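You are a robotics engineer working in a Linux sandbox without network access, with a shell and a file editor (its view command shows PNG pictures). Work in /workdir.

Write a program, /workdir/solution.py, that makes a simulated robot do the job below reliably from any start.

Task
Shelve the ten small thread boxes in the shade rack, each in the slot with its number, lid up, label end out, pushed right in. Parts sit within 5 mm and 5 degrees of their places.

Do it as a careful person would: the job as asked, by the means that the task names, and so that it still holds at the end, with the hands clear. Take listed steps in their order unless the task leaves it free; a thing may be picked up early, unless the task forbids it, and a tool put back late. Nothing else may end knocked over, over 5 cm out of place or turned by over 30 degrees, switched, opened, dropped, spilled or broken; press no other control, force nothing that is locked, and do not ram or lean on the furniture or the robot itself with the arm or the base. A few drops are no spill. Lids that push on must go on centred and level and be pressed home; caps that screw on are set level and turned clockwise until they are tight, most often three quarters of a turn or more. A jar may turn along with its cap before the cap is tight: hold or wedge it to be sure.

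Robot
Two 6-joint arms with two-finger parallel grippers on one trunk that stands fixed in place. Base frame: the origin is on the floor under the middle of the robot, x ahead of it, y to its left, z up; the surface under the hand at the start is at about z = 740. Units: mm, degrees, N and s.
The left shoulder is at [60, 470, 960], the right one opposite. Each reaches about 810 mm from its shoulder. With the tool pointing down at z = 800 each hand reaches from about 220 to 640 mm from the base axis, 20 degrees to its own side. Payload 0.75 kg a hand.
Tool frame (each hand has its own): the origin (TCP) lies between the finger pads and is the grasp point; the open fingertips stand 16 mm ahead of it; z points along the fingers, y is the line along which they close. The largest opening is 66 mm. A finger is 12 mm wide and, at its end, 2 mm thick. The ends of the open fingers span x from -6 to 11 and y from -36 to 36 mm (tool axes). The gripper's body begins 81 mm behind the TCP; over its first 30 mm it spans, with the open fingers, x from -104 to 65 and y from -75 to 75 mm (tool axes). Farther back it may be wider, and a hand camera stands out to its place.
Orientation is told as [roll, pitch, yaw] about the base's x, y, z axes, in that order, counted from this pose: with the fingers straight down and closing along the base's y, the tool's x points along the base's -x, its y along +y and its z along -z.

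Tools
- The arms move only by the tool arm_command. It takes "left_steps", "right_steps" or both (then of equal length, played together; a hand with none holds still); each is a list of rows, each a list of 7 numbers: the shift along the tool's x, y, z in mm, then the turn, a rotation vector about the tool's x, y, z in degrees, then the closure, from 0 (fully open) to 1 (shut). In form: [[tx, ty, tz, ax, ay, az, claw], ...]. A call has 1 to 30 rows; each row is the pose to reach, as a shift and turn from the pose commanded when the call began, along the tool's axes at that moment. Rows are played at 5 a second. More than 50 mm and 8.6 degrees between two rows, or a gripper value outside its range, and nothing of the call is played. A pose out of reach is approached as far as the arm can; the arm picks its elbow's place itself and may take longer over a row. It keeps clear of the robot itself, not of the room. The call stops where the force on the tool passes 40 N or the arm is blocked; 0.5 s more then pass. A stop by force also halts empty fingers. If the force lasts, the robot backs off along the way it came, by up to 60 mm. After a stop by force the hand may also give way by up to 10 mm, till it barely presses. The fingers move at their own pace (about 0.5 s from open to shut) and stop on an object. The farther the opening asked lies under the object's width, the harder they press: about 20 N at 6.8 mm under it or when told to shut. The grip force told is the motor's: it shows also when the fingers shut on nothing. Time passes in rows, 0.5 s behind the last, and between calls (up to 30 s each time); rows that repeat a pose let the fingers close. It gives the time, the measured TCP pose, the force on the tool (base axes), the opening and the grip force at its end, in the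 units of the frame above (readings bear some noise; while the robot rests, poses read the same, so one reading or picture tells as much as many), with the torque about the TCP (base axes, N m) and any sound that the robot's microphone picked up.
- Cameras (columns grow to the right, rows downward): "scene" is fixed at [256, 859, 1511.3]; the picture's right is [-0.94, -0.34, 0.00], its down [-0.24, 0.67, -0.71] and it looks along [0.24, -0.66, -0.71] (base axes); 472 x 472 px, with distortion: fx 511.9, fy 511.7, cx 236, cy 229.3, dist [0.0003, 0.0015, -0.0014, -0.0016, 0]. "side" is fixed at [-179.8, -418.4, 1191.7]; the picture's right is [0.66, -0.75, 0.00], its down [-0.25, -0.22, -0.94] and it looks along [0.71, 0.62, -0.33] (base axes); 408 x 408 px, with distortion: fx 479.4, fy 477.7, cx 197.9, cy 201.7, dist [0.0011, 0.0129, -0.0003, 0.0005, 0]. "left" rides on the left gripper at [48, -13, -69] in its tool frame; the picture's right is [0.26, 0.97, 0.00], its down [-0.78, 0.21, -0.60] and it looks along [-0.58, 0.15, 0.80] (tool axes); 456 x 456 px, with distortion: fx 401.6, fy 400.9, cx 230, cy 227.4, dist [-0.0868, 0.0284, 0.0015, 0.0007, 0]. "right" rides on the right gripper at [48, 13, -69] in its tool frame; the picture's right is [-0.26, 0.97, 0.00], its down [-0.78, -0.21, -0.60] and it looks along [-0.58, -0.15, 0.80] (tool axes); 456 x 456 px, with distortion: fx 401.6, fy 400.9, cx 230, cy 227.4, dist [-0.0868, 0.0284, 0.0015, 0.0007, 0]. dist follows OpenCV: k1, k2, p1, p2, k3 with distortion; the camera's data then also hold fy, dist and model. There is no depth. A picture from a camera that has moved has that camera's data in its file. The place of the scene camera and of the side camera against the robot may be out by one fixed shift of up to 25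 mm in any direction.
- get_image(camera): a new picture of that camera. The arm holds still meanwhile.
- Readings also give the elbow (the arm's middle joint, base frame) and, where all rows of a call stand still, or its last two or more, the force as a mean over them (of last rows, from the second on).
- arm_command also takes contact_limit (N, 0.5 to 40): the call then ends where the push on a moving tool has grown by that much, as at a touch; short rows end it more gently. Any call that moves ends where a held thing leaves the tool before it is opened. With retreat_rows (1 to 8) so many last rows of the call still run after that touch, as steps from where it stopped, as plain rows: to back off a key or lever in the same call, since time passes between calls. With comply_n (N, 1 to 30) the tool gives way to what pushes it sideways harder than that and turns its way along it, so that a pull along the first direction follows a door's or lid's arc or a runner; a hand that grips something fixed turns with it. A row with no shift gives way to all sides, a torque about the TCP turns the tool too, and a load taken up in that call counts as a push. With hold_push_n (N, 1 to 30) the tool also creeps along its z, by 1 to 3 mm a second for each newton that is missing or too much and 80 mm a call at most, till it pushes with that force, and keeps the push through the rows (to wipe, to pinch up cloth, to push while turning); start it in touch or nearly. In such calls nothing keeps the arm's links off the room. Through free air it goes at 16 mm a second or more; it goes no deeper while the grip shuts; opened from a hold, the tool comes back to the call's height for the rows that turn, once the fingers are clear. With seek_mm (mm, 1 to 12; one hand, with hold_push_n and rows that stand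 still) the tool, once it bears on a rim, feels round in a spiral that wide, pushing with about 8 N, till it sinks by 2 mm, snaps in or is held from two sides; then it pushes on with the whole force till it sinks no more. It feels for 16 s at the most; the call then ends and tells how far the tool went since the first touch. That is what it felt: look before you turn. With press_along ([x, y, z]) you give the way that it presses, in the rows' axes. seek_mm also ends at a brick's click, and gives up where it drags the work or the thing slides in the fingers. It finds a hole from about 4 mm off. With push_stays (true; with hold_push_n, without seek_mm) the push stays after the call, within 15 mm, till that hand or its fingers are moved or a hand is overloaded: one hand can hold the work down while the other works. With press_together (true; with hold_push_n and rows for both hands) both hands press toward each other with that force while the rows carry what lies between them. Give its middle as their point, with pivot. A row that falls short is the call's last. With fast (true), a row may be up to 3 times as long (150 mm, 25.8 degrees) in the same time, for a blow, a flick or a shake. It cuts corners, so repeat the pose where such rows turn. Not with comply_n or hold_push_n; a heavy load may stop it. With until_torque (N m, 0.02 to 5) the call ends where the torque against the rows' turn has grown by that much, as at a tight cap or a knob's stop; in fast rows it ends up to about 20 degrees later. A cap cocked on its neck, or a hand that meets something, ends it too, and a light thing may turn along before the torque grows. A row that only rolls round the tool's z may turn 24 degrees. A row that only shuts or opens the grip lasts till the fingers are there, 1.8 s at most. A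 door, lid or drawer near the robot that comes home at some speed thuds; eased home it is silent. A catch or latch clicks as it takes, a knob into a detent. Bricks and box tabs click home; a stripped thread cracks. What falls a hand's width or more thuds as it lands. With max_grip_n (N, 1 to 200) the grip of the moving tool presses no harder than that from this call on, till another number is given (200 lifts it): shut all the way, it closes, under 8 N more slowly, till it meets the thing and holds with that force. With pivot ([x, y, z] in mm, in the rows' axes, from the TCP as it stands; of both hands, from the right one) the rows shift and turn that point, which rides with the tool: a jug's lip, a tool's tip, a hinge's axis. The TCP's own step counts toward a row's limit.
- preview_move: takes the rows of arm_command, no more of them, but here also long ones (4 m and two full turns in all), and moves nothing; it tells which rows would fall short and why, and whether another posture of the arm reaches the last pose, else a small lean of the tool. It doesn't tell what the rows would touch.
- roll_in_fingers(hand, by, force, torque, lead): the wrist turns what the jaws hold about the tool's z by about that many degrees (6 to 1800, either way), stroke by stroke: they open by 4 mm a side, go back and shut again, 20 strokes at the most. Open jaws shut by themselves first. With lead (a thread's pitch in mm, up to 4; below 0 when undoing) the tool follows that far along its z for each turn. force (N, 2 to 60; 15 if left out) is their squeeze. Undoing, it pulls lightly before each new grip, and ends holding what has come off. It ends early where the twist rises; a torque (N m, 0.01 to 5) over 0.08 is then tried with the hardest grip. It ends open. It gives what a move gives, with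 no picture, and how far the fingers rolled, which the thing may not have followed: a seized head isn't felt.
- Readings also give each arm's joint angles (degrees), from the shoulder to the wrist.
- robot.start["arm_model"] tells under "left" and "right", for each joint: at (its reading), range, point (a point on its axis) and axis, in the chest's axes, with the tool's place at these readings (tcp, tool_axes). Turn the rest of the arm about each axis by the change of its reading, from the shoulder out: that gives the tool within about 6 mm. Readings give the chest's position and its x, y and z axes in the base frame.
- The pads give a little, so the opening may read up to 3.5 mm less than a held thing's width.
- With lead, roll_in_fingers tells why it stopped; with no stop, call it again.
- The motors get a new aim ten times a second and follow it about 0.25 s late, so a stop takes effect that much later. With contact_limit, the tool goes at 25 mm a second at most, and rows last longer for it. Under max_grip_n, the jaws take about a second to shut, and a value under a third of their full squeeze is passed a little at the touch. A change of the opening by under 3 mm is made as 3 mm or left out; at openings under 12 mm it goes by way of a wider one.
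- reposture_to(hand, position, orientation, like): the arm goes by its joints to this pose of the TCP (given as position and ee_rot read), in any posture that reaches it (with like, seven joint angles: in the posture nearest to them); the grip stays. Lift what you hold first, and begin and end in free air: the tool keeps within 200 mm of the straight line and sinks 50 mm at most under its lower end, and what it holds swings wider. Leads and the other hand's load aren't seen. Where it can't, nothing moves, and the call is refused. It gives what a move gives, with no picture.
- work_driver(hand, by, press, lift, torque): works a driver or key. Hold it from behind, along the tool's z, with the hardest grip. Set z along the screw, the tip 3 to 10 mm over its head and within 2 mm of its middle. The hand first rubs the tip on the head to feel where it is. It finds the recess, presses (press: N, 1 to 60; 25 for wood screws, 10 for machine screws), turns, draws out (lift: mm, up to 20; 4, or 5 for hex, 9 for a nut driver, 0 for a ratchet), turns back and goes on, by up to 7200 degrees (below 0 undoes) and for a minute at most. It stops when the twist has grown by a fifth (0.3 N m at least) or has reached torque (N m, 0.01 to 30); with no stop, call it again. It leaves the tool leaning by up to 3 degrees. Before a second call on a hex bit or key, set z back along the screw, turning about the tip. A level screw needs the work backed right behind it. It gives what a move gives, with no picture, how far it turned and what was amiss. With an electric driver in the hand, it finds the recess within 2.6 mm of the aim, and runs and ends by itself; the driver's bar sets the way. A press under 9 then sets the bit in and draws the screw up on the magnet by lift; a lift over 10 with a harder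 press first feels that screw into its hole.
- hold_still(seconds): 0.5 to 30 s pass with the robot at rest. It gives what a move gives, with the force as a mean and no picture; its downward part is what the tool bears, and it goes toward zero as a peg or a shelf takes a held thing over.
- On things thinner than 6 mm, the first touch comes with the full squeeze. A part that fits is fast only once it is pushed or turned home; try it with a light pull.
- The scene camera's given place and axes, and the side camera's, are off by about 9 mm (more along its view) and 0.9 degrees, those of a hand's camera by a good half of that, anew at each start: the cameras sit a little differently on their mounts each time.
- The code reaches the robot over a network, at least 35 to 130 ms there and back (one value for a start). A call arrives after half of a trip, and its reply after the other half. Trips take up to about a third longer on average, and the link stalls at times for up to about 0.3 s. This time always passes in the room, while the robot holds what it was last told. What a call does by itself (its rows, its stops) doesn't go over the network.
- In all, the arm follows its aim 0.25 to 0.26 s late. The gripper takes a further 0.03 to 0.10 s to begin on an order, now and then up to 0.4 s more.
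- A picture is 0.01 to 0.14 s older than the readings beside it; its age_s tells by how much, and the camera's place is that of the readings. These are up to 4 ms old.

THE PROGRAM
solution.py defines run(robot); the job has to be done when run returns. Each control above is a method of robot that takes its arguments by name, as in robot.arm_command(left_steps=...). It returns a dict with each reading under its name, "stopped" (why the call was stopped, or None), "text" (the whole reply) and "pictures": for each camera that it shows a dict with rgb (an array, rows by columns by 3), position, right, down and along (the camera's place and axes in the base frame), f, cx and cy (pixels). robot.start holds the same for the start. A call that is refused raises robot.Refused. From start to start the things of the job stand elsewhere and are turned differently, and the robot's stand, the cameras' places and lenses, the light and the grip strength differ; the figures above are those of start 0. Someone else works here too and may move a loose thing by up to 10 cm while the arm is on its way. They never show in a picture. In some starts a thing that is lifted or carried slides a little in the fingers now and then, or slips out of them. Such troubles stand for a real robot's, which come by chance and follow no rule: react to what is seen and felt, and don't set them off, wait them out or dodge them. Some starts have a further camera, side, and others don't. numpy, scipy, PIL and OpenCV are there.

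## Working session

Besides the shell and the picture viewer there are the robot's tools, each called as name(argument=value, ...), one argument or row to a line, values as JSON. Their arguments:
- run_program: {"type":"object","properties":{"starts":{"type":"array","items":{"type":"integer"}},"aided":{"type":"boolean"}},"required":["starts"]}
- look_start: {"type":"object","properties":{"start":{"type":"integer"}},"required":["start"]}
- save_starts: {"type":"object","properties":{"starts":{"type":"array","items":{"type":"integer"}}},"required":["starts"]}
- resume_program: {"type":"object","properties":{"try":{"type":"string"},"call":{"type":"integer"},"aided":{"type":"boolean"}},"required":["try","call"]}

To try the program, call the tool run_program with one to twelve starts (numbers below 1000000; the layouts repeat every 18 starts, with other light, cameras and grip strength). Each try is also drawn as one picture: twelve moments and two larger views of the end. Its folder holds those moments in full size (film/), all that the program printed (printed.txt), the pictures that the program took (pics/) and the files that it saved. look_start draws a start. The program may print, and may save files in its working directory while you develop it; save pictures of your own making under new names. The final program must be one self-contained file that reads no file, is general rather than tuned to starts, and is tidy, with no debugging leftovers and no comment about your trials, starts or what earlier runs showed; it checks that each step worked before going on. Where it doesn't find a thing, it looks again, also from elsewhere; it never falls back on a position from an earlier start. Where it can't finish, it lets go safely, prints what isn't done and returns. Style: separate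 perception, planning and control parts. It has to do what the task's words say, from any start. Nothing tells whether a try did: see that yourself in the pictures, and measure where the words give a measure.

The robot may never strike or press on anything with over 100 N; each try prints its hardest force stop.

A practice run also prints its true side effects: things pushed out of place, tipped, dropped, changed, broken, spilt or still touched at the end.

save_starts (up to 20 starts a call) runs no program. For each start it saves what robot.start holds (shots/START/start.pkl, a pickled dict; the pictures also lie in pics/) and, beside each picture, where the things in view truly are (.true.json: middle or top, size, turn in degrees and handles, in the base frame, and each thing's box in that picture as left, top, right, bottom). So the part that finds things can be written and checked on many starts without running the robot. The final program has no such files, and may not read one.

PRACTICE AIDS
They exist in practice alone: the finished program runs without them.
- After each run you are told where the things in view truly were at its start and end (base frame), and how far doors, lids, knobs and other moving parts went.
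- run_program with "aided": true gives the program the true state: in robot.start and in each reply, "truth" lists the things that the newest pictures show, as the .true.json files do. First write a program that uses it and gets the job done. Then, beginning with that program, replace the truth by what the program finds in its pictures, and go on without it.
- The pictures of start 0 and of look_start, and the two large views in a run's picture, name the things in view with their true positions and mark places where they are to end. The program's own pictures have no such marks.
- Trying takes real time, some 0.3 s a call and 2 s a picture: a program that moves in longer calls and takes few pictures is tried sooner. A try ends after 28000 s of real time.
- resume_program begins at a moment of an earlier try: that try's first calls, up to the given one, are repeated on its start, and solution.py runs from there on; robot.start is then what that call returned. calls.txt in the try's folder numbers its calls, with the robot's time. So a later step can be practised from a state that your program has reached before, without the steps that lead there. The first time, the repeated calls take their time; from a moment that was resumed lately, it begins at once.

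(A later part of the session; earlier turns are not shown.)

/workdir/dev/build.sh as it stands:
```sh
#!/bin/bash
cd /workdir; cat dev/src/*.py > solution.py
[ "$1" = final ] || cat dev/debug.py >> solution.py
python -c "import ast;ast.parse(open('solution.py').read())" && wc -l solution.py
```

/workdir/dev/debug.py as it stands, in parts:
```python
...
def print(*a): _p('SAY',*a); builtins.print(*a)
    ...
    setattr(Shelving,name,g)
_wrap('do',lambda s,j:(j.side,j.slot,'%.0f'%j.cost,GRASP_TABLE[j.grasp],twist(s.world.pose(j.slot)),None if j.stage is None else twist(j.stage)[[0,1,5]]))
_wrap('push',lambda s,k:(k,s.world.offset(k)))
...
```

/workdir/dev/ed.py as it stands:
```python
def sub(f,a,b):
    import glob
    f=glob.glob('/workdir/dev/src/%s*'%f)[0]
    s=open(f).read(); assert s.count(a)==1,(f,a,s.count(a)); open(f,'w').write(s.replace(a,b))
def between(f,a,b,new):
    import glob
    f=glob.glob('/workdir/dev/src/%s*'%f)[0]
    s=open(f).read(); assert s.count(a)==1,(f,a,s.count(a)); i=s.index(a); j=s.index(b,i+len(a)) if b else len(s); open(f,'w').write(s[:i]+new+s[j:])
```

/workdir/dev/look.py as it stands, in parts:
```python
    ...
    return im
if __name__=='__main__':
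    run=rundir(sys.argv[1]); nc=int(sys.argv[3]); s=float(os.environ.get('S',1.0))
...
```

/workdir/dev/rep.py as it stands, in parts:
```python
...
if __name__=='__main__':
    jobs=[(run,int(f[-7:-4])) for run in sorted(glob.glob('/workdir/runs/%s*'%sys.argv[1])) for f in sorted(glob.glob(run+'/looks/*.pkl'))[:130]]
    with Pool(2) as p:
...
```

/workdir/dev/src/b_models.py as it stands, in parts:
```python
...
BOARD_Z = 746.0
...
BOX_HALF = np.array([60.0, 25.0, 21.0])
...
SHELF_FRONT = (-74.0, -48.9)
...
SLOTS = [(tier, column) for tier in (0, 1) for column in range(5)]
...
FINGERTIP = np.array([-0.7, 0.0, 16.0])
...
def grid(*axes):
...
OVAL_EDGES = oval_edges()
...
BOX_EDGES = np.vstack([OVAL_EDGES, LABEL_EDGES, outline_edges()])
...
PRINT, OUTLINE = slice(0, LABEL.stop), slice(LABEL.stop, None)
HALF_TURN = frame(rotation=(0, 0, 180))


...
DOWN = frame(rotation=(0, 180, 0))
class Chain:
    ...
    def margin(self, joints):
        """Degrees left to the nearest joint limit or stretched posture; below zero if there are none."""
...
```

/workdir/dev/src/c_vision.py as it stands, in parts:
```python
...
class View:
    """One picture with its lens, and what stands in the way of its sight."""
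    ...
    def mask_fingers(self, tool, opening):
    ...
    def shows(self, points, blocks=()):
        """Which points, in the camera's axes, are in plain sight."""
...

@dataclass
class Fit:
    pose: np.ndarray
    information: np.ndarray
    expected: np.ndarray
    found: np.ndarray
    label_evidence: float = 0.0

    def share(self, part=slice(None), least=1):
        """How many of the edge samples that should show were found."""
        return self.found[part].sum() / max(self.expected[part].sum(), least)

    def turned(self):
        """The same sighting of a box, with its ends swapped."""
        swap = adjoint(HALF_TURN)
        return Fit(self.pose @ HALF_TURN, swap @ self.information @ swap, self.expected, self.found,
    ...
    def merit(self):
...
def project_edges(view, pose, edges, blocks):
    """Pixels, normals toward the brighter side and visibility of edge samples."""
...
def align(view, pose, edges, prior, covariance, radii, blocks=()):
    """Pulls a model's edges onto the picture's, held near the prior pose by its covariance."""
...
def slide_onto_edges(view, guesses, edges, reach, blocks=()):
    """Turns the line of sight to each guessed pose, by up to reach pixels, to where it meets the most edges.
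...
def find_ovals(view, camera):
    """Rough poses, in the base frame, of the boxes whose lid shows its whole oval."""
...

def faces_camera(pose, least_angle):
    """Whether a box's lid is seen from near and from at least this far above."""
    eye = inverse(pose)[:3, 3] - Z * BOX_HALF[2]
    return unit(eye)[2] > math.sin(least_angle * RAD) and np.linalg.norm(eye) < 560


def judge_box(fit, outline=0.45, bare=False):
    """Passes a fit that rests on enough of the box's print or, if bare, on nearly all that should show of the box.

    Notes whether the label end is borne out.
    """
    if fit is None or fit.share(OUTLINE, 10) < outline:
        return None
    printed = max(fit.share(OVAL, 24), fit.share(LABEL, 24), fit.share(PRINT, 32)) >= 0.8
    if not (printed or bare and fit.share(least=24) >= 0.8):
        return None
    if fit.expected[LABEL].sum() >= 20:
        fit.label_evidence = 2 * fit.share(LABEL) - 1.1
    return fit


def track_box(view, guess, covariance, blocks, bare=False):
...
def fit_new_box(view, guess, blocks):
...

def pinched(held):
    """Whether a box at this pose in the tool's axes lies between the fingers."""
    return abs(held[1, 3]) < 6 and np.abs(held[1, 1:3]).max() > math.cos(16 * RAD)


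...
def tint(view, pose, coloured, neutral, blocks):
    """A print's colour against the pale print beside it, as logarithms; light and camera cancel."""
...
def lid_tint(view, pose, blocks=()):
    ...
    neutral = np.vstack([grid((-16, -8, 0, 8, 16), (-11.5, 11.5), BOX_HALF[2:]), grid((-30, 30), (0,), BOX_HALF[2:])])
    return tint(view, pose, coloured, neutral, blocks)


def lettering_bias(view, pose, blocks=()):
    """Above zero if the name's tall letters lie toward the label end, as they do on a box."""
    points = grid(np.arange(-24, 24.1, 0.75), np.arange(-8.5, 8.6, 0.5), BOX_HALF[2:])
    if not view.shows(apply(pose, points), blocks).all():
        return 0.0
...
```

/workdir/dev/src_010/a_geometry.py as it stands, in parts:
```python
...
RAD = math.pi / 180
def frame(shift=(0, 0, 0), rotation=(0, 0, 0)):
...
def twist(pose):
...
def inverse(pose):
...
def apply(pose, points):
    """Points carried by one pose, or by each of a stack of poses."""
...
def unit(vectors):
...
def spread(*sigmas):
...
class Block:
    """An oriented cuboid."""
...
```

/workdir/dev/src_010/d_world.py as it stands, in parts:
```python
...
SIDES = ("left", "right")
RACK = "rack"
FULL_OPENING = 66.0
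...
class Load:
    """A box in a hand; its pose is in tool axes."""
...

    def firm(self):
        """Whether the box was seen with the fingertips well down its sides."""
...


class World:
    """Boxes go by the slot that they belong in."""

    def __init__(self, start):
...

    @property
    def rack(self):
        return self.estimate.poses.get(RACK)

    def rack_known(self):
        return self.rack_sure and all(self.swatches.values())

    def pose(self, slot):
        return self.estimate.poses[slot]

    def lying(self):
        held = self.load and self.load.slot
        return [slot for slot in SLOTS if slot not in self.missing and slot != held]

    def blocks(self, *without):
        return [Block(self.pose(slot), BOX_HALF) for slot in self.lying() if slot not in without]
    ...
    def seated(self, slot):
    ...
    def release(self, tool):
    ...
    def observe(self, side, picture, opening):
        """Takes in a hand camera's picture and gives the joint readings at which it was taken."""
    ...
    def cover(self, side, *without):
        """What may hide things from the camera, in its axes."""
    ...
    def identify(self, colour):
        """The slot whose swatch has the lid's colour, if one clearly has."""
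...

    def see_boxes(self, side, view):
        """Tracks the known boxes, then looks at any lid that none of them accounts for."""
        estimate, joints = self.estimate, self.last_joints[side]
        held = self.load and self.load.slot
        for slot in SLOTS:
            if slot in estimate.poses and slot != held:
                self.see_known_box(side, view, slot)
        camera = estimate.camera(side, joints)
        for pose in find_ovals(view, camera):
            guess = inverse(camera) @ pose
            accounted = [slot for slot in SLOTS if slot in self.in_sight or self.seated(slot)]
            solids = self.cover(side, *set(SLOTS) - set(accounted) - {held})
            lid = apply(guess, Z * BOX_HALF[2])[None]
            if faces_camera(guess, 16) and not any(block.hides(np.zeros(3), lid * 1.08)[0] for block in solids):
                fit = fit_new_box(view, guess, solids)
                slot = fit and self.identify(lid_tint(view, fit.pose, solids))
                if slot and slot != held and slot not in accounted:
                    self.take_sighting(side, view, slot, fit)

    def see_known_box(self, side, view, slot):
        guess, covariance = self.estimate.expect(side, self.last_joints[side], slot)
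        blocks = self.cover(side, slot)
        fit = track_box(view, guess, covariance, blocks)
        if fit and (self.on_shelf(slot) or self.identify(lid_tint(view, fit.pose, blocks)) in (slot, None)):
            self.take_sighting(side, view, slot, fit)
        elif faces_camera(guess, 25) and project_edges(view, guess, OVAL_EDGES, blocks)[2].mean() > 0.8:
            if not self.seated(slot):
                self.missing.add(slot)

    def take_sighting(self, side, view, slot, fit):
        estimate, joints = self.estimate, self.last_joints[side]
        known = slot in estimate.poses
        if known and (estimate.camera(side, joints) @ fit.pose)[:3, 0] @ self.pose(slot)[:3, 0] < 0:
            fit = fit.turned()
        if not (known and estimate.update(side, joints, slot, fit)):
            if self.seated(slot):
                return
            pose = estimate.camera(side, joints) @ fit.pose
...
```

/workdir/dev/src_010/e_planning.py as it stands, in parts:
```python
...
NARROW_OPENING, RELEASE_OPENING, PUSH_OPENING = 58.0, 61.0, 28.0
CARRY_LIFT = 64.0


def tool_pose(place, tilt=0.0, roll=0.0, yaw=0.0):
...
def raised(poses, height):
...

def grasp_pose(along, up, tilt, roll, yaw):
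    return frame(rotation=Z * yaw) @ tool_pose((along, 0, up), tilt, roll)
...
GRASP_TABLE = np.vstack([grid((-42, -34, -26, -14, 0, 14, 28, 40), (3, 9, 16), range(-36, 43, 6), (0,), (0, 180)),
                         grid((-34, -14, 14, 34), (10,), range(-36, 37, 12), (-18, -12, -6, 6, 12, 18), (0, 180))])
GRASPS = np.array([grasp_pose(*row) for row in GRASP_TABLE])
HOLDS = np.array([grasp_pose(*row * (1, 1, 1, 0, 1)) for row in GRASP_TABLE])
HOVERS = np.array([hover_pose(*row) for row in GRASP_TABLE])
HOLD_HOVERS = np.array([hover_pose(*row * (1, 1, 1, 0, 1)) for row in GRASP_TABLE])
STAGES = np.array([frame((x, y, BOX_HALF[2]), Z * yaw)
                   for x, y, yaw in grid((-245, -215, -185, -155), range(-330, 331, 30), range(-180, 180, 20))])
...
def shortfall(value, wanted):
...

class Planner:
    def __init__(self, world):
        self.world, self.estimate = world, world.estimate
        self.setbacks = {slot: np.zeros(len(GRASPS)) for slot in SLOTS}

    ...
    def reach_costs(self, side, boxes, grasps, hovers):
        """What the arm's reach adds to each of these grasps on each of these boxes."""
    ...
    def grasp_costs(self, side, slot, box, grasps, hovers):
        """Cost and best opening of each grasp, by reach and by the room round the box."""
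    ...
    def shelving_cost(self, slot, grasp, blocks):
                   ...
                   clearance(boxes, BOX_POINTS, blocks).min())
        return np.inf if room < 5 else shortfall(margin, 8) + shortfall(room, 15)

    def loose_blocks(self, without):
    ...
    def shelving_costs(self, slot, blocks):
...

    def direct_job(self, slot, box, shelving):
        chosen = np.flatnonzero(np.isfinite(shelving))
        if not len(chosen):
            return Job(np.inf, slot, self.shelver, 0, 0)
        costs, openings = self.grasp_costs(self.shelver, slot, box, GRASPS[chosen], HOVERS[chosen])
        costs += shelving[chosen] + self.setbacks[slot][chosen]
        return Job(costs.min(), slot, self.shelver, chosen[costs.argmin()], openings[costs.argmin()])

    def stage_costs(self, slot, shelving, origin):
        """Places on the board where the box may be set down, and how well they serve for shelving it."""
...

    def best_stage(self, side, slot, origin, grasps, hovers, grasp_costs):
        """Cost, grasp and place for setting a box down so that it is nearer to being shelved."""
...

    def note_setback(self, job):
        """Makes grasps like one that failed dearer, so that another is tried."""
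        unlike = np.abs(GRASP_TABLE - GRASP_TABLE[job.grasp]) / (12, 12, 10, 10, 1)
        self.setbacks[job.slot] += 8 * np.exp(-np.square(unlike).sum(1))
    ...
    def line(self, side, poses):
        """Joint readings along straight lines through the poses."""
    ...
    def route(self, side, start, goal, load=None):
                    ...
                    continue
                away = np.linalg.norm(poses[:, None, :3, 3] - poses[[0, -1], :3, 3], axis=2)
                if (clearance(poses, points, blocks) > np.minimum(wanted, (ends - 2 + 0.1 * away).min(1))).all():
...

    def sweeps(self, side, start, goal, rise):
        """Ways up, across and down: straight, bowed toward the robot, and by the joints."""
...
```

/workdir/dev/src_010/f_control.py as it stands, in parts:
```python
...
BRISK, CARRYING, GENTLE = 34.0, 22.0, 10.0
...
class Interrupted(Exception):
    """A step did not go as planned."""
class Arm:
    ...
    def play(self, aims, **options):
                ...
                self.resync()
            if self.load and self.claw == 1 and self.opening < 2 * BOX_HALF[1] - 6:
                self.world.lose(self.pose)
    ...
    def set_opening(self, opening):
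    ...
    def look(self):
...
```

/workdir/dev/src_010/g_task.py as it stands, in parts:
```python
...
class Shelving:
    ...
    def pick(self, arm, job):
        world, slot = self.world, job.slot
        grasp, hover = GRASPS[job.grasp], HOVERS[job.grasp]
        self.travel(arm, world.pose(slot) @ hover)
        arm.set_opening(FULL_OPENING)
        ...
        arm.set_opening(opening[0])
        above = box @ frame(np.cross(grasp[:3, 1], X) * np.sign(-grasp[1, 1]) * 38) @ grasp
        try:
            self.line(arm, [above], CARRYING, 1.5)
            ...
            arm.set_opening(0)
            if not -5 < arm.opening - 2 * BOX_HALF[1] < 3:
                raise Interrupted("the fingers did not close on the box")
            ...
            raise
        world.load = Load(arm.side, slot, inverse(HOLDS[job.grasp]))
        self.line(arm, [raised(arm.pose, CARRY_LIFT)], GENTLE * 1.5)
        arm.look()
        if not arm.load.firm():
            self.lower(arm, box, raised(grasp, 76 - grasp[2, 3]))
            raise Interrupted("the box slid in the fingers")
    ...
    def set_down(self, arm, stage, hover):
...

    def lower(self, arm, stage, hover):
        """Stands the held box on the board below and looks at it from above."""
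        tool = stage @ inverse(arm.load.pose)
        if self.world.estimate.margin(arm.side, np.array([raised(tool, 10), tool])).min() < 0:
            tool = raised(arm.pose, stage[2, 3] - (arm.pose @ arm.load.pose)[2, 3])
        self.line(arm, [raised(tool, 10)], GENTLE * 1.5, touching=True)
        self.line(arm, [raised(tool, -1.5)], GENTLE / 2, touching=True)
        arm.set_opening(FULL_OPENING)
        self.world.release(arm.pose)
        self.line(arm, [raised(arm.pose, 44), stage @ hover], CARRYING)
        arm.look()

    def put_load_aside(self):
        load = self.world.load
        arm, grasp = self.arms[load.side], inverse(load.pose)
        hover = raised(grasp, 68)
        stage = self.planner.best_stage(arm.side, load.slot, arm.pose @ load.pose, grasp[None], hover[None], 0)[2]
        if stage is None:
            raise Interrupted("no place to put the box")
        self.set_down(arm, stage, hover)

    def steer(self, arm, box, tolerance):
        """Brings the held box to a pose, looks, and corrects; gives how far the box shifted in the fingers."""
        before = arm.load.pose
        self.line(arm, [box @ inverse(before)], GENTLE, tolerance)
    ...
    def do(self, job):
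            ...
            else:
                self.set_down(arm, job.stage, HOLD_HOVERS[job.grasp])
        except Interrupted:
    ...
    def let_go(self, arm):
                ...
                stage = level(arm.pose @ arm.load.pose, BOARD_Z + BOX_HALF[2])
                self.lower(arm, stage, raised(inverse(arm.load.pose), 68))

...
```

View /workdir/v/a.png

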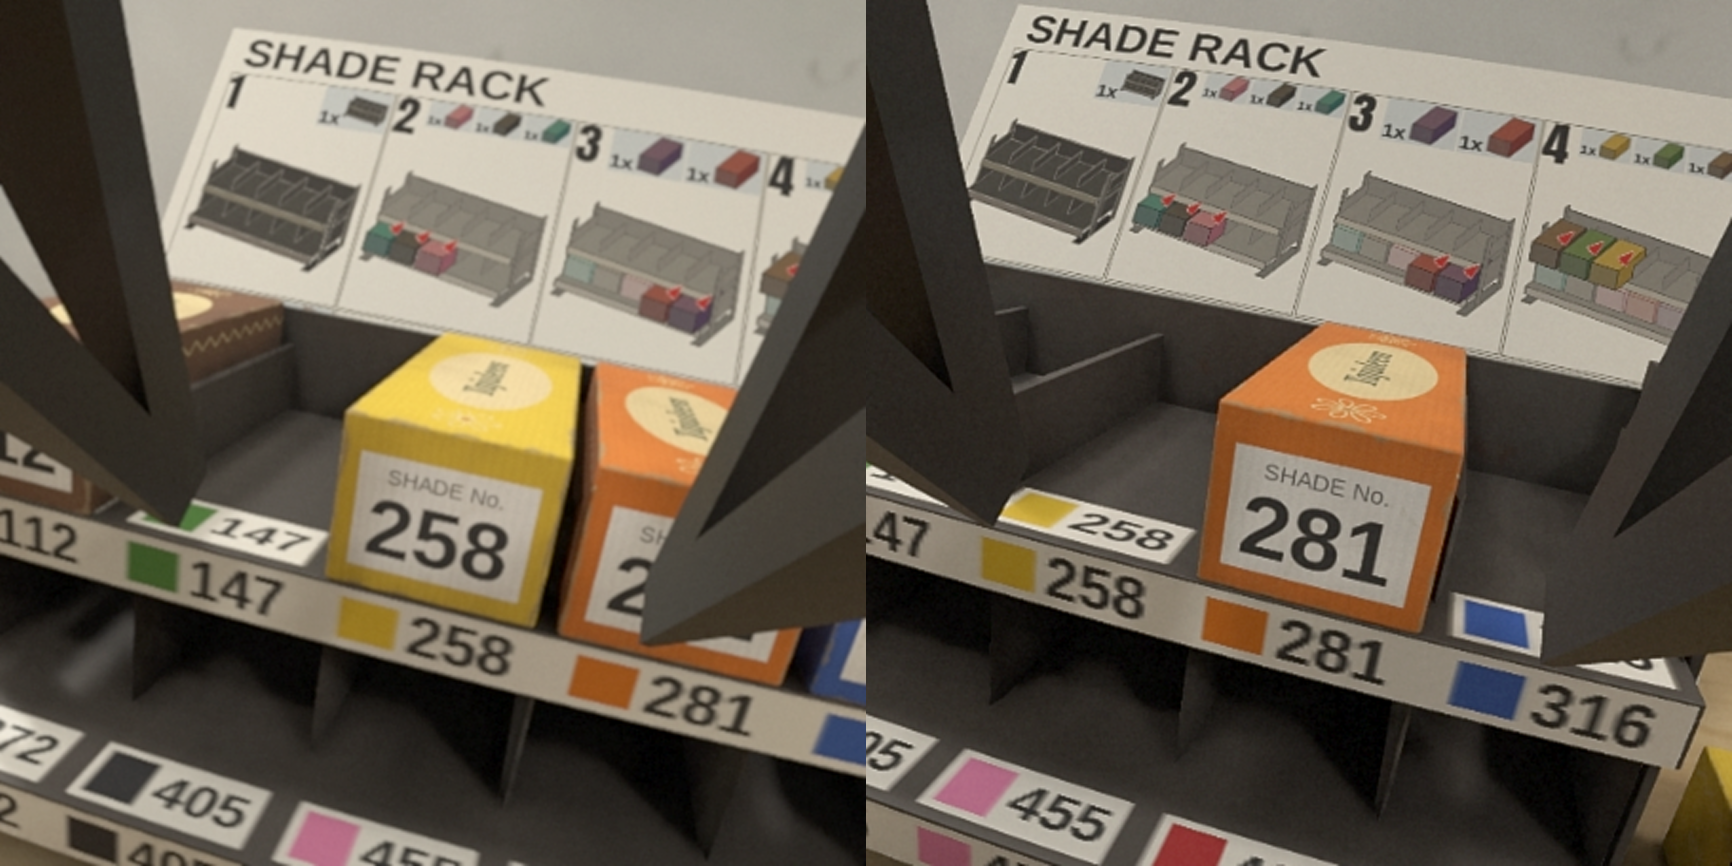

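```bash
cd /workdir/dev; cat > e7.py <<'E'
from ed import *
sub('b','''HALF_TURN = frame(rotation=(0, 0, 180))
''','''HALF_TURN = frame(rotation=Z * 180)
QUARTER_TURNS = np.array([frame(rotation=X * angle) for angle in (0, 90, 180, 270)])


def quarter(box):
    """Which long face of a box is up, in quarter turns from the lid."""
    return int(np.argmax((box @ QUARTER_TURNS)[:, 2, 2] + (0.25, 0, 0, 0)))


def resting(rotation):
    """A box turned like this on the board, in the axes of a box that lies flat there."""
    return frame(Z * (np.abs(rotation[2, :3]) @ BOX_HALF - BOX_HALF[2])) @ rotation


def lies_flat(box):
    return box[2, 2] > math.cos(7 * RAD) and abs(box[2, 3] - BOARD_Z - BOX_HALF[2]) < 10
''')
sub('c','''def pinched(held):''','''def find_tumbled_box(view, camera, blocks):
    """Looks for a box's outline on the board, whichever way it lies. Gives a fit for each way round that it may be."""
    rays = view.rays(grid(*[np.linspace(0.12, 0.88, 7) * size for size in view.free.shape[::-1]])) @ camera[:3, :3].T
    rays = rays[rays[:, 2] < -0.5]
    spots = camera[:3, 3] + rays * (BOARD_Z + BOX_HALF[2] - camera[2, 3]) / rays[:, 2:]
    rests = [resting(frame(rotation=turn)) for turn in (0 * X, 90 * X, 45 * X, 22 * Y, -22 * Y, 90 * Y)]
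    guesses = [inverse(camera) @ frame(spot, Z * yaw) @ rest
               for spot in spots for yaw in range(0, 180, 15) for rest in rests]
    leeway, fits = spread(25, 25, 25, 15, 15, 15), []
    for guess in slide_onto_edges(view, guesses, BOX_EDGES[OUTLINE][::2], 32, blocks)[:16]:
        for turn in QUARTER_TURNS[:2]:
            fits.append(align(view, guess @ turn, BOX_EDGES[OUTLINE], guess @ turn, leeway, (12, 9, 7, 5, 3), blocks))
    if not fits:
        return []
    poses = [pose for turn in QUARTER_TURNS for pose in max(fits, key=Fit.merit).pose @ turn @ [np.eye(4), HALF_TURN]]
    fits = [judge_box(align(view, pose, BOX_EDGES, pose, leeway, (7, 5, 3, 2), blocks), bare=True) for pose in poses]
    return [fit for fit in fits if fit and fit.found.sum() >= 48]


def pinched(held):''')
sub('c','''    return tint(view, pose, coloured, neutral, blocks)


def lettering''','''    return tint(view, pose, coloured, neutral, blocks) if faces_camera(pose, 7) else None


def lettering''')
sub('c',"    if not view.shows(apply(pose, points), blocks).all():","    if not (faces_camera(pose, 7) and view.shows(apply(pose, points), blocks).all()):")
between('c','def faces_camera','def judge_box','''def faces_camera(pose, least_angle):
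    """Whether a box's lid is seen from at least this far above."""
    return unit(inverse(pose)[:3, 3] - Z * BOX_HALF[2])[2] > math.sin(least_angle * RAD)


''')
# world
between('d','    def firm(self)','class World','''    @property
    def quarter(self):
        """The face of the box that the hand came over."""
        return quarter(DOWN @ self.pose)

    def firm(self):
        """Whether the box was seen with the fingertips well down its sides."""
        x, _, z = apply(inverse(self.pose @ QUARTER_TURNS[self.quarter]), FINGERTIP)
        return self.measured and z < BOX_HALF[2] - 11 and abs(x) < BOX_HALF[0] - 8

    def fills(self, opening):
        return -5.5 < opening - 2 * BOX_HALF[1 + self.quarter % 2] < 3


''')
between('d','    def see_boxes','    def see_known_box','''    def see_boxes(self, side, view):
        """Tracks the known boxes, looks at lids that none of them accounts for, and then for a lost box's outline."""
        held = self.load and self.load.slot
        known = [slot for slot in SLOTS if slot in self.estimate.poses and slot != held]
        for slot in known:
            self.see_known_box(side, view, slot)
        camera = self.estimate.camera(side, self.last_joints[side])
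        for pose in find_ovals(view, camera):
            self.see_new_box(side, view, inverse(camera) @ pose)
        lost = [slot for slot in known if slot in self.missing]
        if lost and not held and camera[2, 3] > BOARD_Z + 220:
            self.see_tumbled_box(side, view, lost)

    def see_new_box(self, side, view, guess):
        held = self.load and self.load.slot
        open_slots = [slot for slot in SLOTS if not (slot in self.in_sight or slot == held or self.seated(slot))]
        blocks = self.cover(side, *open_slots)
        under_lid = 1.08 * apply(guess, [Z * BOX_HALF[2]])
        if faces_camera(guess, 16) and view.shows(under_lid, blocks).all():
            fit = fit_new_box(view, guess, blocks)
            slot = fit and self.identify(lid_tint(view, fit.pose, blocks))
            if slot in open_slots:
                self.take_sighting(side, view, slot, fit)

    def see_tumbled_box(self, side, view, lost):
        """What the picture leaves open, which box it is and which way round, goes by where the boxes last were."""
        camera = self.estimate.camera(side, self.last_joints[side])
        blocks = [Block(block.pose, block.half + 3) for block in self.cover(side)]
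        options = []
        for fit, slot in itertools.product(find_tumbled_box(view, camera, blocks), lost):
            if self.identify(lid_tint(view, fit.pose, blocks)) in (slot, None):
                change = twist(inverse(self.pose(slot)) @ camera @ fit.pose)
                options.append((fit.merit() - np.linalg.norm(change) / 20, slot, fit))
        if options:
            self.take_sighting(side, view, *max(options, key=lambda option: option[0])[1:])

''')
sub('d','''        fit = track_box(view, guess, covariance, blocks)
''','''        fit = track_box(view, guess, covariance, blocks, bare=self.pose(slot)[2, 2] < 0.9)
''')
sub('d',"        elif faces_camera(guess, 25) and project_edges(view, guess, OVAL_EDGES, blocks)[2].mean() > 0.8:\n            if not self.seated(slot):\n",
"        elif faces_camera(guess, 25) and guess[2, 3] < 520 and not self.seated(slot):\n            if project_edges(view, guess, OVAL_EDGES, blocks)[2].mean() > 0.8:\n")
sub('f',"if self.load and self.claw == 1 and self.opening < 2 * BOX_HALF[1] - 6:","if self.load and self.claw == 1 and self.opening < 2 * BOX_HALF[2] - 12:")
# planning
between('e','@dataclass\nclass Job','class Planner','''@dataclass
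class Job:
    """One box to be picked up with one of the table's grasps; without a stage it goes straight into its slot."""
    cost: float
    slot: tuple
    side: str
    choice: int = 0
    stage: np.ndarray = None
    quarter: int = 0

    def pose(self, table):
        return QUARTER_TURNS[self.quarter] @ table[self.choice]


''')
sub('e','''STAGES = np.array''','''BLIND = np.array([not faces_camera(inverse(hold @ frame((48, 0, -69))), 10) for hold in HOLDS])
STAGES = np.array''')
sub('e','''CARRY_LIFT = 64.0
''','''CARRY_LIFT = 64.0
TIPPING_ANGLE = 62.0
''')
sub('e',"self.setbacks = {slot: np.zeros(len(GRASPS)) for slot in SLOTS}","self.setbacks = {slot: 15.0 * BLIND for slot in SLOTS}")
sub('e',"        return np.inf if room < 5 else shortfall(margin, 8) + shortfall(room, 15)","        support = nose - BOX_HALF[0] - SHELF_FRONT[slot[0]]\n        return np.inf if room < 5 else shortfall(margin, 8) + shortfall(room, 15) + 2 * shortfall(support, 15)")
between('e','    def direct_job','    def stage_costs','''    def direct_job(self, slot, box, shelving):
        chosen = np.flatnonzero(np.isfinite(shelving))
        if not len(chosen):
            return Job(np.inf, slot, self.shelver)
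        costs = self.grasp_costs(self.shelver, slot, box, GRASPS[chosen], HOVERS[chosen])[0]
        costs += shelving[chosen] + self.setbacks[slot][chosen]
        return Job(costs.min(), slot, self.shelver, chosen[costs.argmin()])

''')
between('e','    def best_stage','    def note_setback','''    def best_stage(self, side, slot, origin, rest, grasps, hovers, grasp_costs=0):
        """Cost, grasp and pose for setting a box down, resting as given, so that it is nearer to being shelved."""
        shelving = self.shelving_costs(slot, [])
        stages, costs, onward = self.stage_costs(slot, shelving, origin)
        if not np.isfinite(self.shelving_costs(slot, self.loose_blocks(slot))).any():
            costs += 60 * (np.abs(STAGES[:, 1, 3]) < 230)
        away = np.linalg.norm(stages[:, :3, 3] - self.estimate.chains[self.shelver].shoulder, axis=1)
        onward = np.minimum(onward, 60 + away / 10)
        rough = costs + onward + (self.reach_costs(side, stages @ rest, grasps, hovers) + grasp_costs).min(1)
        best = np.inf, 0, None
        for rank, index in enumerate(np.argsort(rough)[:200]):
            if rough[index] >= best[0] or rank >= 10 and best[2] is not None:
                break
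            placing = self.grasp_costs(side, slot, stages[index] @ rest, grasps, hovers)[0] + grasp_costs
            if np.isfinite(placing.min()):
                cost = costs[index] + placing.min()
                cost += min(self.direct_job(slot, stages[index], shelving).cost, 60 + away[index] / 10)
                if cost < best[0]:
                    best = cost, placing.argmin(), stages[index] @ rest
        return best

    def relay_job(self, slot, side, rest):
        box = self.world.pose(slot)
        turn = QUARTER_TURNS[quarter(box)]
        along, up, tilt, roll, _ = GRASP_TABLE.T
        costs = self.grasp_costs(side, slot, box, turn @ GRASPS, turn @ HOVERS)[0] + self.setbacks[slot]
        costs += 0.2 * np.abs(along + 8) + 0.25 * np.abs(tilt - 6) + 1.2 * np.abs(roll)
        costs += 0.7 * np.abs(up - (16 if quarter(box) else 3))
        chosen = np.array([index for index in np.argsort(costs)[:70] if np.isfinite(costs[index])])
        if not len(chosen):
            return Job(np.inf, slot, side)
        hovers = raised(HOLDS[chosen], 68) if quarter(box) else HOLD_HOVERS[chosen]
        cost, index, stage = self.best_stage(side, slot, box, rest, turn @ HOLDS[chosen], turn @ hovers, costs[chosen])
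        return Job(cost + 15, slot, side, chosen[index], stage, quarter(box))

    def relay_jobs(self, slot):
        """A box that is not lid up is let go on an edge, so that it tips a quarter turn toward lid up."""
        turns = quarter(self.world.pose(slot))
        rests = [raised(resting(frame(rotation=X * (way * TIPPING_ANGLE - 90 * turns))), 8)
                 for way in ((), (1,), (1, -1), (-1,))[turns]]
        return [self.relay_job(slot, side, rest) for side in SIDES for rest in rests or [np.eye(4)]]

    def best_job(self, slots):
        """The cheapest job; boxes in front of the rack go first, as they are in the others' way."""
        def rank(job):
            return job.cost + 0.02 * abs(apply(inverse(self.world.rack), self.world.pose(job.slot)[:3, 3])[1])

        jobs = [self.direct_job(slot, self.world.pose(slot), self.shelving_costs(slot, self.loose_blocks(slot)))
                for slot in slots if quarter(self.world.pose(slot)) == 0]
        if not any(job.cost < 25 for job in jobs):
            jobs += [job for slot in slots for job in self.relay_jobs(slot)]
        return min((job for job in jobs if np.isfinite(job.cost)), key=rank, default=None)

    def next_job(self, slots):
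        """Boxes that do not lie flat come first, as they may rest on others."""
        askew = [slot for slot in slots if not lies_flat(self.world.pose(slot))]
        return self.best_job(askew) or self.best_job([slot for slot in slots if slot not in askew])

''')
sub('e',"GRASP_TABLE[job.grasp]","GRASP_TABLE[job.choice]")
sub('e','''                away = np.linalg.norm(poses[:, None''','''                if load is not None and wanted > 10 and self.overhang(poses @ load) > 0:
                    continue
                away = np.linalg.norm(poses[:, None''')
sub('e','''    def sweeps(self''','''    def overhang(self, boxes):
        """How far a carried box strays toward the board's front edge, beyond where it starts and ends."""
        x = apply(inverse(self.world.rack), boxes[:, :3, 3])[:, 0]
        return min(-255, x[0] - 15, x[-1] - 15) - x.min()

    def sweeps(self''')
# task
sub('g','''        grasp, hover = GRASPS[job.grasp], HOVERS[job.grasp]
''','''        grasp, hover, load = job.pose(GRASPS), job.pose(HOVERS), Load(arm.side, slot, inverse(job.pose(HOLDS)))
''')
sub('g','''        above = box @ frame(np.cross(grasp[:3, 1], X) * np.sign(-grasp[1, 1]) * 38) @ grasp
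''','''        above = box @ withdrawn(grasp, 38)
''')
sub('g',"if not -5 < arm.opening - 2 * BOX_HALF[1] < 3:","if not load.fills(arm.opening):")
sub('g',"        world.load = Load(arm.side, slot, inverse(HOLDS[job.grasp]))\n","        world.load = load\n")
sub('g',"self.lower(arm, box, raised(grasp, 76 - grasp[2, 3]))","self.lower(arm, box, withdrawn(grasp, 68))")
between('g','    def lower(self','    def steer','''    def lower(self, arm, stage, hover):
        """Stands the held box on what is below, draws the fingers off it and looks."""
        slot, tool = arm.load.slot, stage @ inverse(arm.load.pose)
        if self.world.estimate.margin(arm.side, np.array([raised(tool, 10), tool])).min() < 0:
            tool = raised(arm.pose, stage[2, 3] - (arm.pose @ arm.load.pose)[2, 3])
        self.line(arm, [raised(tool, 10)], GENTLE * 1.5, touching=True)
        self.line(arm, [raised(tool, -1.5)], GENTLE / 2, touching=True)
        arm.set_opening(FULL_OPENING)
        self.world.release(arm.pose)
        self.line(arm, [stage @ withdrawn(inverse(stage) @ arm.pose, 44), stage @ hover], CARRYING)
        arm.look()
        if slot not in self.world.in_sight:
            self.world.missing.add(slot)

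    def put_load_aside(self):
        load = self.world.load
        arm, grasp = self.arms[load.side], inverse(load.pose)
        hover, rest = withdrawn(grasp, 68), resting(inverse(QUARTER_TURNS[load.quarter]))
        stage = self.planner.best_stage(arm.side, load.slot, arm.pose @ load.pose, rest, grasp[None], hover[None])[2]
        if stage is None:
            raise Interrupted("no place to put the box")
        self.set_down(arm, stage, hover)

''')
sub('g',"self.set_down(arm, job.stage, HOLD_HOVERS[job.grasp])","self.set_down(arm, job.stage, withdrawn(job.pose(HOLDS), 68) if job.quarter else job.pose(HOLD_HOVERS))")
sub('g',"self.lower(arm, stage, raised(inverse(arm.load.pose), 68))","self.lower(arm, stage, withdrawn(inverse(arm.load.pose), 68))")
sub('e','''def grasp_pose(''','''def withdrawn(grasp, distance):
    """A grasp, in the box's axes, with the fingers drawn back across the box."""
    way = unit(np.cross(grasp[:3, 1], X))
    return frame(-distance * np.sign(way @ grasp[:3, 2]) * way) @ grasp


def grasp_pose(''')
E
python e7.py; sed -i 's/GRASP_TABLE\[j.grasp\],twist(s.world.pose(j.slot))/GRASP_TABLE[j.choice],j.quarter,twist(s.world.pose(j.slot))/' debug.py; sed -i 's/j\.grasp/j.choice/g; s/'"'n' if j.opening<60 else ''"'/""/' t9.py; ./build.sh; cd ..; (python dev/t9.py 0 1 2 3 4 5 6 7 8 > /tmp/a.txt &  python dev/t9.py 9 10 11 12 13 14 15 16 17 > /tmp/b.txt; wait); cat /tmp/a.txt /tmp/b.txt | cut -c1-250
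```

```text
2016 solution.py
0 13 [584. 190.] 28s l04:24(-26,16,0,0) l12:29(-42,16,36,0) l00R:30(-34,3,12,0) r01R:39(-14,10,12,6)
1 11 [584. 290.] 19s l01:26(-42,9,30,0)p36/10
2 13 [584. 190.] 33s r01R:23(-14,3,6,0) r03R:23(-14,3,6,0) l12:27(-34,16,36,0) l00R:30(-34,3,12,0)
3 14 [634. 240.] 36s l12:26(-42,9,30,0) l00R:30(-34,3,12,0) r01R:49(-14,10,12,-12)
4 15 [584. 290.] 46s l00R:30(-34,3,12,0) l12R:51(14,10,0,12) r01R:45(-42,9,30,0)
5 14 [534. 240.] 39s l00R:30(-34,3,12,0)
6 13 [584. 240.] 26s l00R:30(-34,3,12,0) r01R:31(-14,9,30,0)
7 13 [584. 190.] 32s r01R:26(-26,3,6,0) l12:29(-42,16,36,0) l00R:30(-34,3,12,0)
8 15 [534. 140.] 54s r01R:24(-14,3,6,0) l00R:30(-34,3,12,0) r12R:32(-34,9,18,0)
9 11 [584. 290.] 13s
10 12 [584. 240.] 22s
11 14 [584. 190.] 44s l04:24(-26,16,0,0) r01R:23(-14,3,6,0) l12:29(-42,16,36,0) l00R:30(-34,3,12,0)
12 17 [584. 140.] 68s r01R:23(-14,3,6,0) l04R:27(-14,3,6,0) r12R:32(-34,9,18,0) l11R:37(-14,10,0,6)
13 13 [584. 240.] 25s l00R:30(-34,3,12,0) r01R:31(-14,9,30,0)
14 15 [584. 190.] 41s r01R:25(-26,3,6,0) l00R:30(-34,3,12,0) r12R:67(-42,3,42,0) high984
15 13 [534. 240.] 28s r01R:23(-26,3,6,0) l00R:30(-34,3,12,0)
16 14 [534. 240.] 35s l00R:31(-34,3,12,0) l02R:34(-14,10,0,-6)
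17 13 [584. 190.] 33s r01R:26(-26,3,6,0) l12:29(-42,16,36,0) l00R:30(-34,3,12,0)
```

```bash
cd /workdir/dev; cat > tum.py <<'E'
from look import *
from multiprocessing import Pool
import time
def one(a):
    run,n=a; w,side,pic,opening,truth=load(run,n)
    if not w.rack_known() or w.load: return []
    w.observe(side,pic,opening); cam=w.estimate.camera(side,w.last_joints[side])
    if cam[2,3]<BOARD_Z+220 or w.missing: return []
    v=View(pic); v.mask_fingers(inverse(w.estimate.mounts[side]),opening); tag='%s:%d'%(run.split('/')[-1].replace('start',''),n); out=[]
    def find(*wo): return find_tumbled_box(v,cam,[Block(b.pose,b.half+3) for b in w.cover(side,*wo)])
    t=time.process_time(); f=find(); t=time.process_time()-t
    if f: g=max(f,key=Fit.merit); out.append(tag+' FALSE %d/%d %s'%(g.found.sum(),g.expected.sum(),twist(inverse(w.rack)@cam@g.pose).round()))
    else: out.append('ok %.1f'%t)
    for k in [k for k in w.in_sight if k!=RACK and not w.seated(k) and w.in_sight[k].expected.sum()>100][:2]:
        f=find(k)
        if not f: out.append(tag+' MISS %s %d'%(k,w.in_sight[k].expected.sum())); continue
        g=max(f,key=Fit.merit); d=twist(inverse(w.pose(k))@cam@g.pose)
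        out.append('hit' if np.abs(d[:5]).max()<6 else tag+' OFF %s %s'%(k,d.round()))
    return out
if __name__=='__main__':
    jobs=[(run,int(f[-7:-4])) for run in sorted(glob.glob('/workdir/runs/%s*'%sys.argv[1])) for f in sorted(glob.glob(run+'/looks/*.pkl'))[7:]]
    import collections; C=collections.Counter()
    with Pool(2) as p:
        for o in p.imap(one,jobs,4):
            for l in o:
                if l[0]=='0': print(l,flush=True)
                else: C[l[:4]]+=1
    print(C)
E
export OMP_NUM_THREADS=1 OPENBLAS_NUM_THREADS=1; time python tum.py 010
```

```text
010_12:7 FALSE 48/53 [-82. 216.  44.   7. 174.  -2.]
010_12:7 OFF (0, 0) [  -4.   -2.   15. -170.    3.  -33.]
010_12:7 OFF (0, 4) [ 131.  -41.   23. -131.  117.    5.]
010_12:8 FALSE 80/80 [-60. 207.  24.  -3.   3.  -5.]
010_12:8 OFF (0, 4) [136. -18.   3.  -4.  -1.  95.]
010_12:9 MISS (1, 2) 169
010_12:10 FALSE 88/88 [ -36. -206.   24.  179.   -1.   -1.]
010_12:10 OFF (0, 1) [  -3. -108.    3.   33.  176.    1.]
010_12:10 OFF (0, 3) [-157. -139.    4.    4.  180.    0.]
010_12:11 MISS (0, 1) 152
010_12:11 MISS (1, 2) 165
010_13:10 FALSE 78/78 [ -37. -206.   24. -180.    1.   -1.]
010_13:10 OFF (1, 0) [ 158.   61.    3. -180.    1.   -1.]
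010_13:11 MISS (1, 2) 169
010_13:112 FALSE 53/61 [-69. -77.  47.  76.  76.  55.]
010_14:11 FALSE 67/73 [ -37. -290.   23.   -1.  177.    0.]
010_14:11 OFF (1, 2) [ 35.  88.   1. 180.   0.  -4.]
010_14:11 OFF (0, 3) [-172. -111.    2.  178.   21.   -4.]
010_14:12 MISS (1, 2) 125
010_15:11 MISS (1, 2) 131
010_15:12 MISS (1, 2) 169
010_15:14 MISS (1, 2) 169
010_15:14 MISS (1, 4) 152
010_16:9 FALSE 56/70 [-64. -82.  68.  56.  27. 119.]
010_16:9 OFF (1, 2) [-32. 122.  47.  55.  27. 120.]
010_16:10 FALSE 87/113 [ -48. -211.   53.  -88.  -10.   -9.]
010_16:10 OFF (0, 3) [-144. -134.   32.   12. -119.  122.]
010_16:11 MISS (0, 1) 134
010_16:11 MISS (1, 2) 191
010_16:117 FALSE 59/72 [-7. 33. 70. -6.  5. -6.]
010_17:11 MISS (1, 2) 136
010_17:12 MISS (1, 2) 169
010_17:16 FALSE 82/109 [ -41. -124.  102.   90.  -13.   14.]
010_17:16 OFF (1, 2) [ -8.  81.  80.  90. -13.  15.]
010_18:10 MISS (0, 1) 192
010_18:10 MISS (0, 3) 134
010_18:11 MISS (1, 2) 186
010_18:47 MISS (1, 1) 102
010_19:11 FALSE 60/73 [ -70. -216.   61.    4.  126. -127.]
010_19:11 OFF (1, 2) [  -2.   -1.   14. -177.    1.  -17.]
010_19:11 OFF (1, 4) [  39. -198.   40.  -51.  -94.   97.]
010_19:12 FALSE 62/73 [ 107. -188.  110.   15. -127.  122.]
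010_19:12 OFF (1, 2) [ 140.   19.   90.   15. -128.  122.]
010_20:9 MISS (1, 4) 102
010_20:10 MISS (0, 3) 126
010_20:11 MISS (0, 1) 134
010_21:11 FALSE 76/76 [ -37. -206.   23.  180.   -1.    1.]
010_21:11 OFF (1, 4) [ 146. -151.    1.  176.  -39.    1.]
010_21:12 MISS (0, 1) 134
010_21:12 MISS (1, 2) 188
010_22:9 MISS (1, 2) 110
010_22:10 OFF (0, 1) [  19.    0.    0.    0. -165.   -0.]
010_22:10 MISS (0, 3) 147
010_22:11 MISS (0, 1) 169
010_22:11 MISS (1, 2) 134
010_23:11 MISS (1, 2) 141
010_23:11 MISS (0, 1) 134
010_23:12 MISS (0, 1) 134
010_23:12 MISS (1, 2) 170
010_23:16 MISS (0, 0) 114
010_23:16 MISS (1, 3) 134
010_23:51 OFF (0, 4) [  10.   -0.    3.   -0. -164.    2.]
Counter({'hit': 22, 'ok 3': 22, 'ok 1': 19, 'ok 2': 5, 'ok 4': 2})
real	5m10.329s
user	10m2.127s
sys	0m1.342s
```

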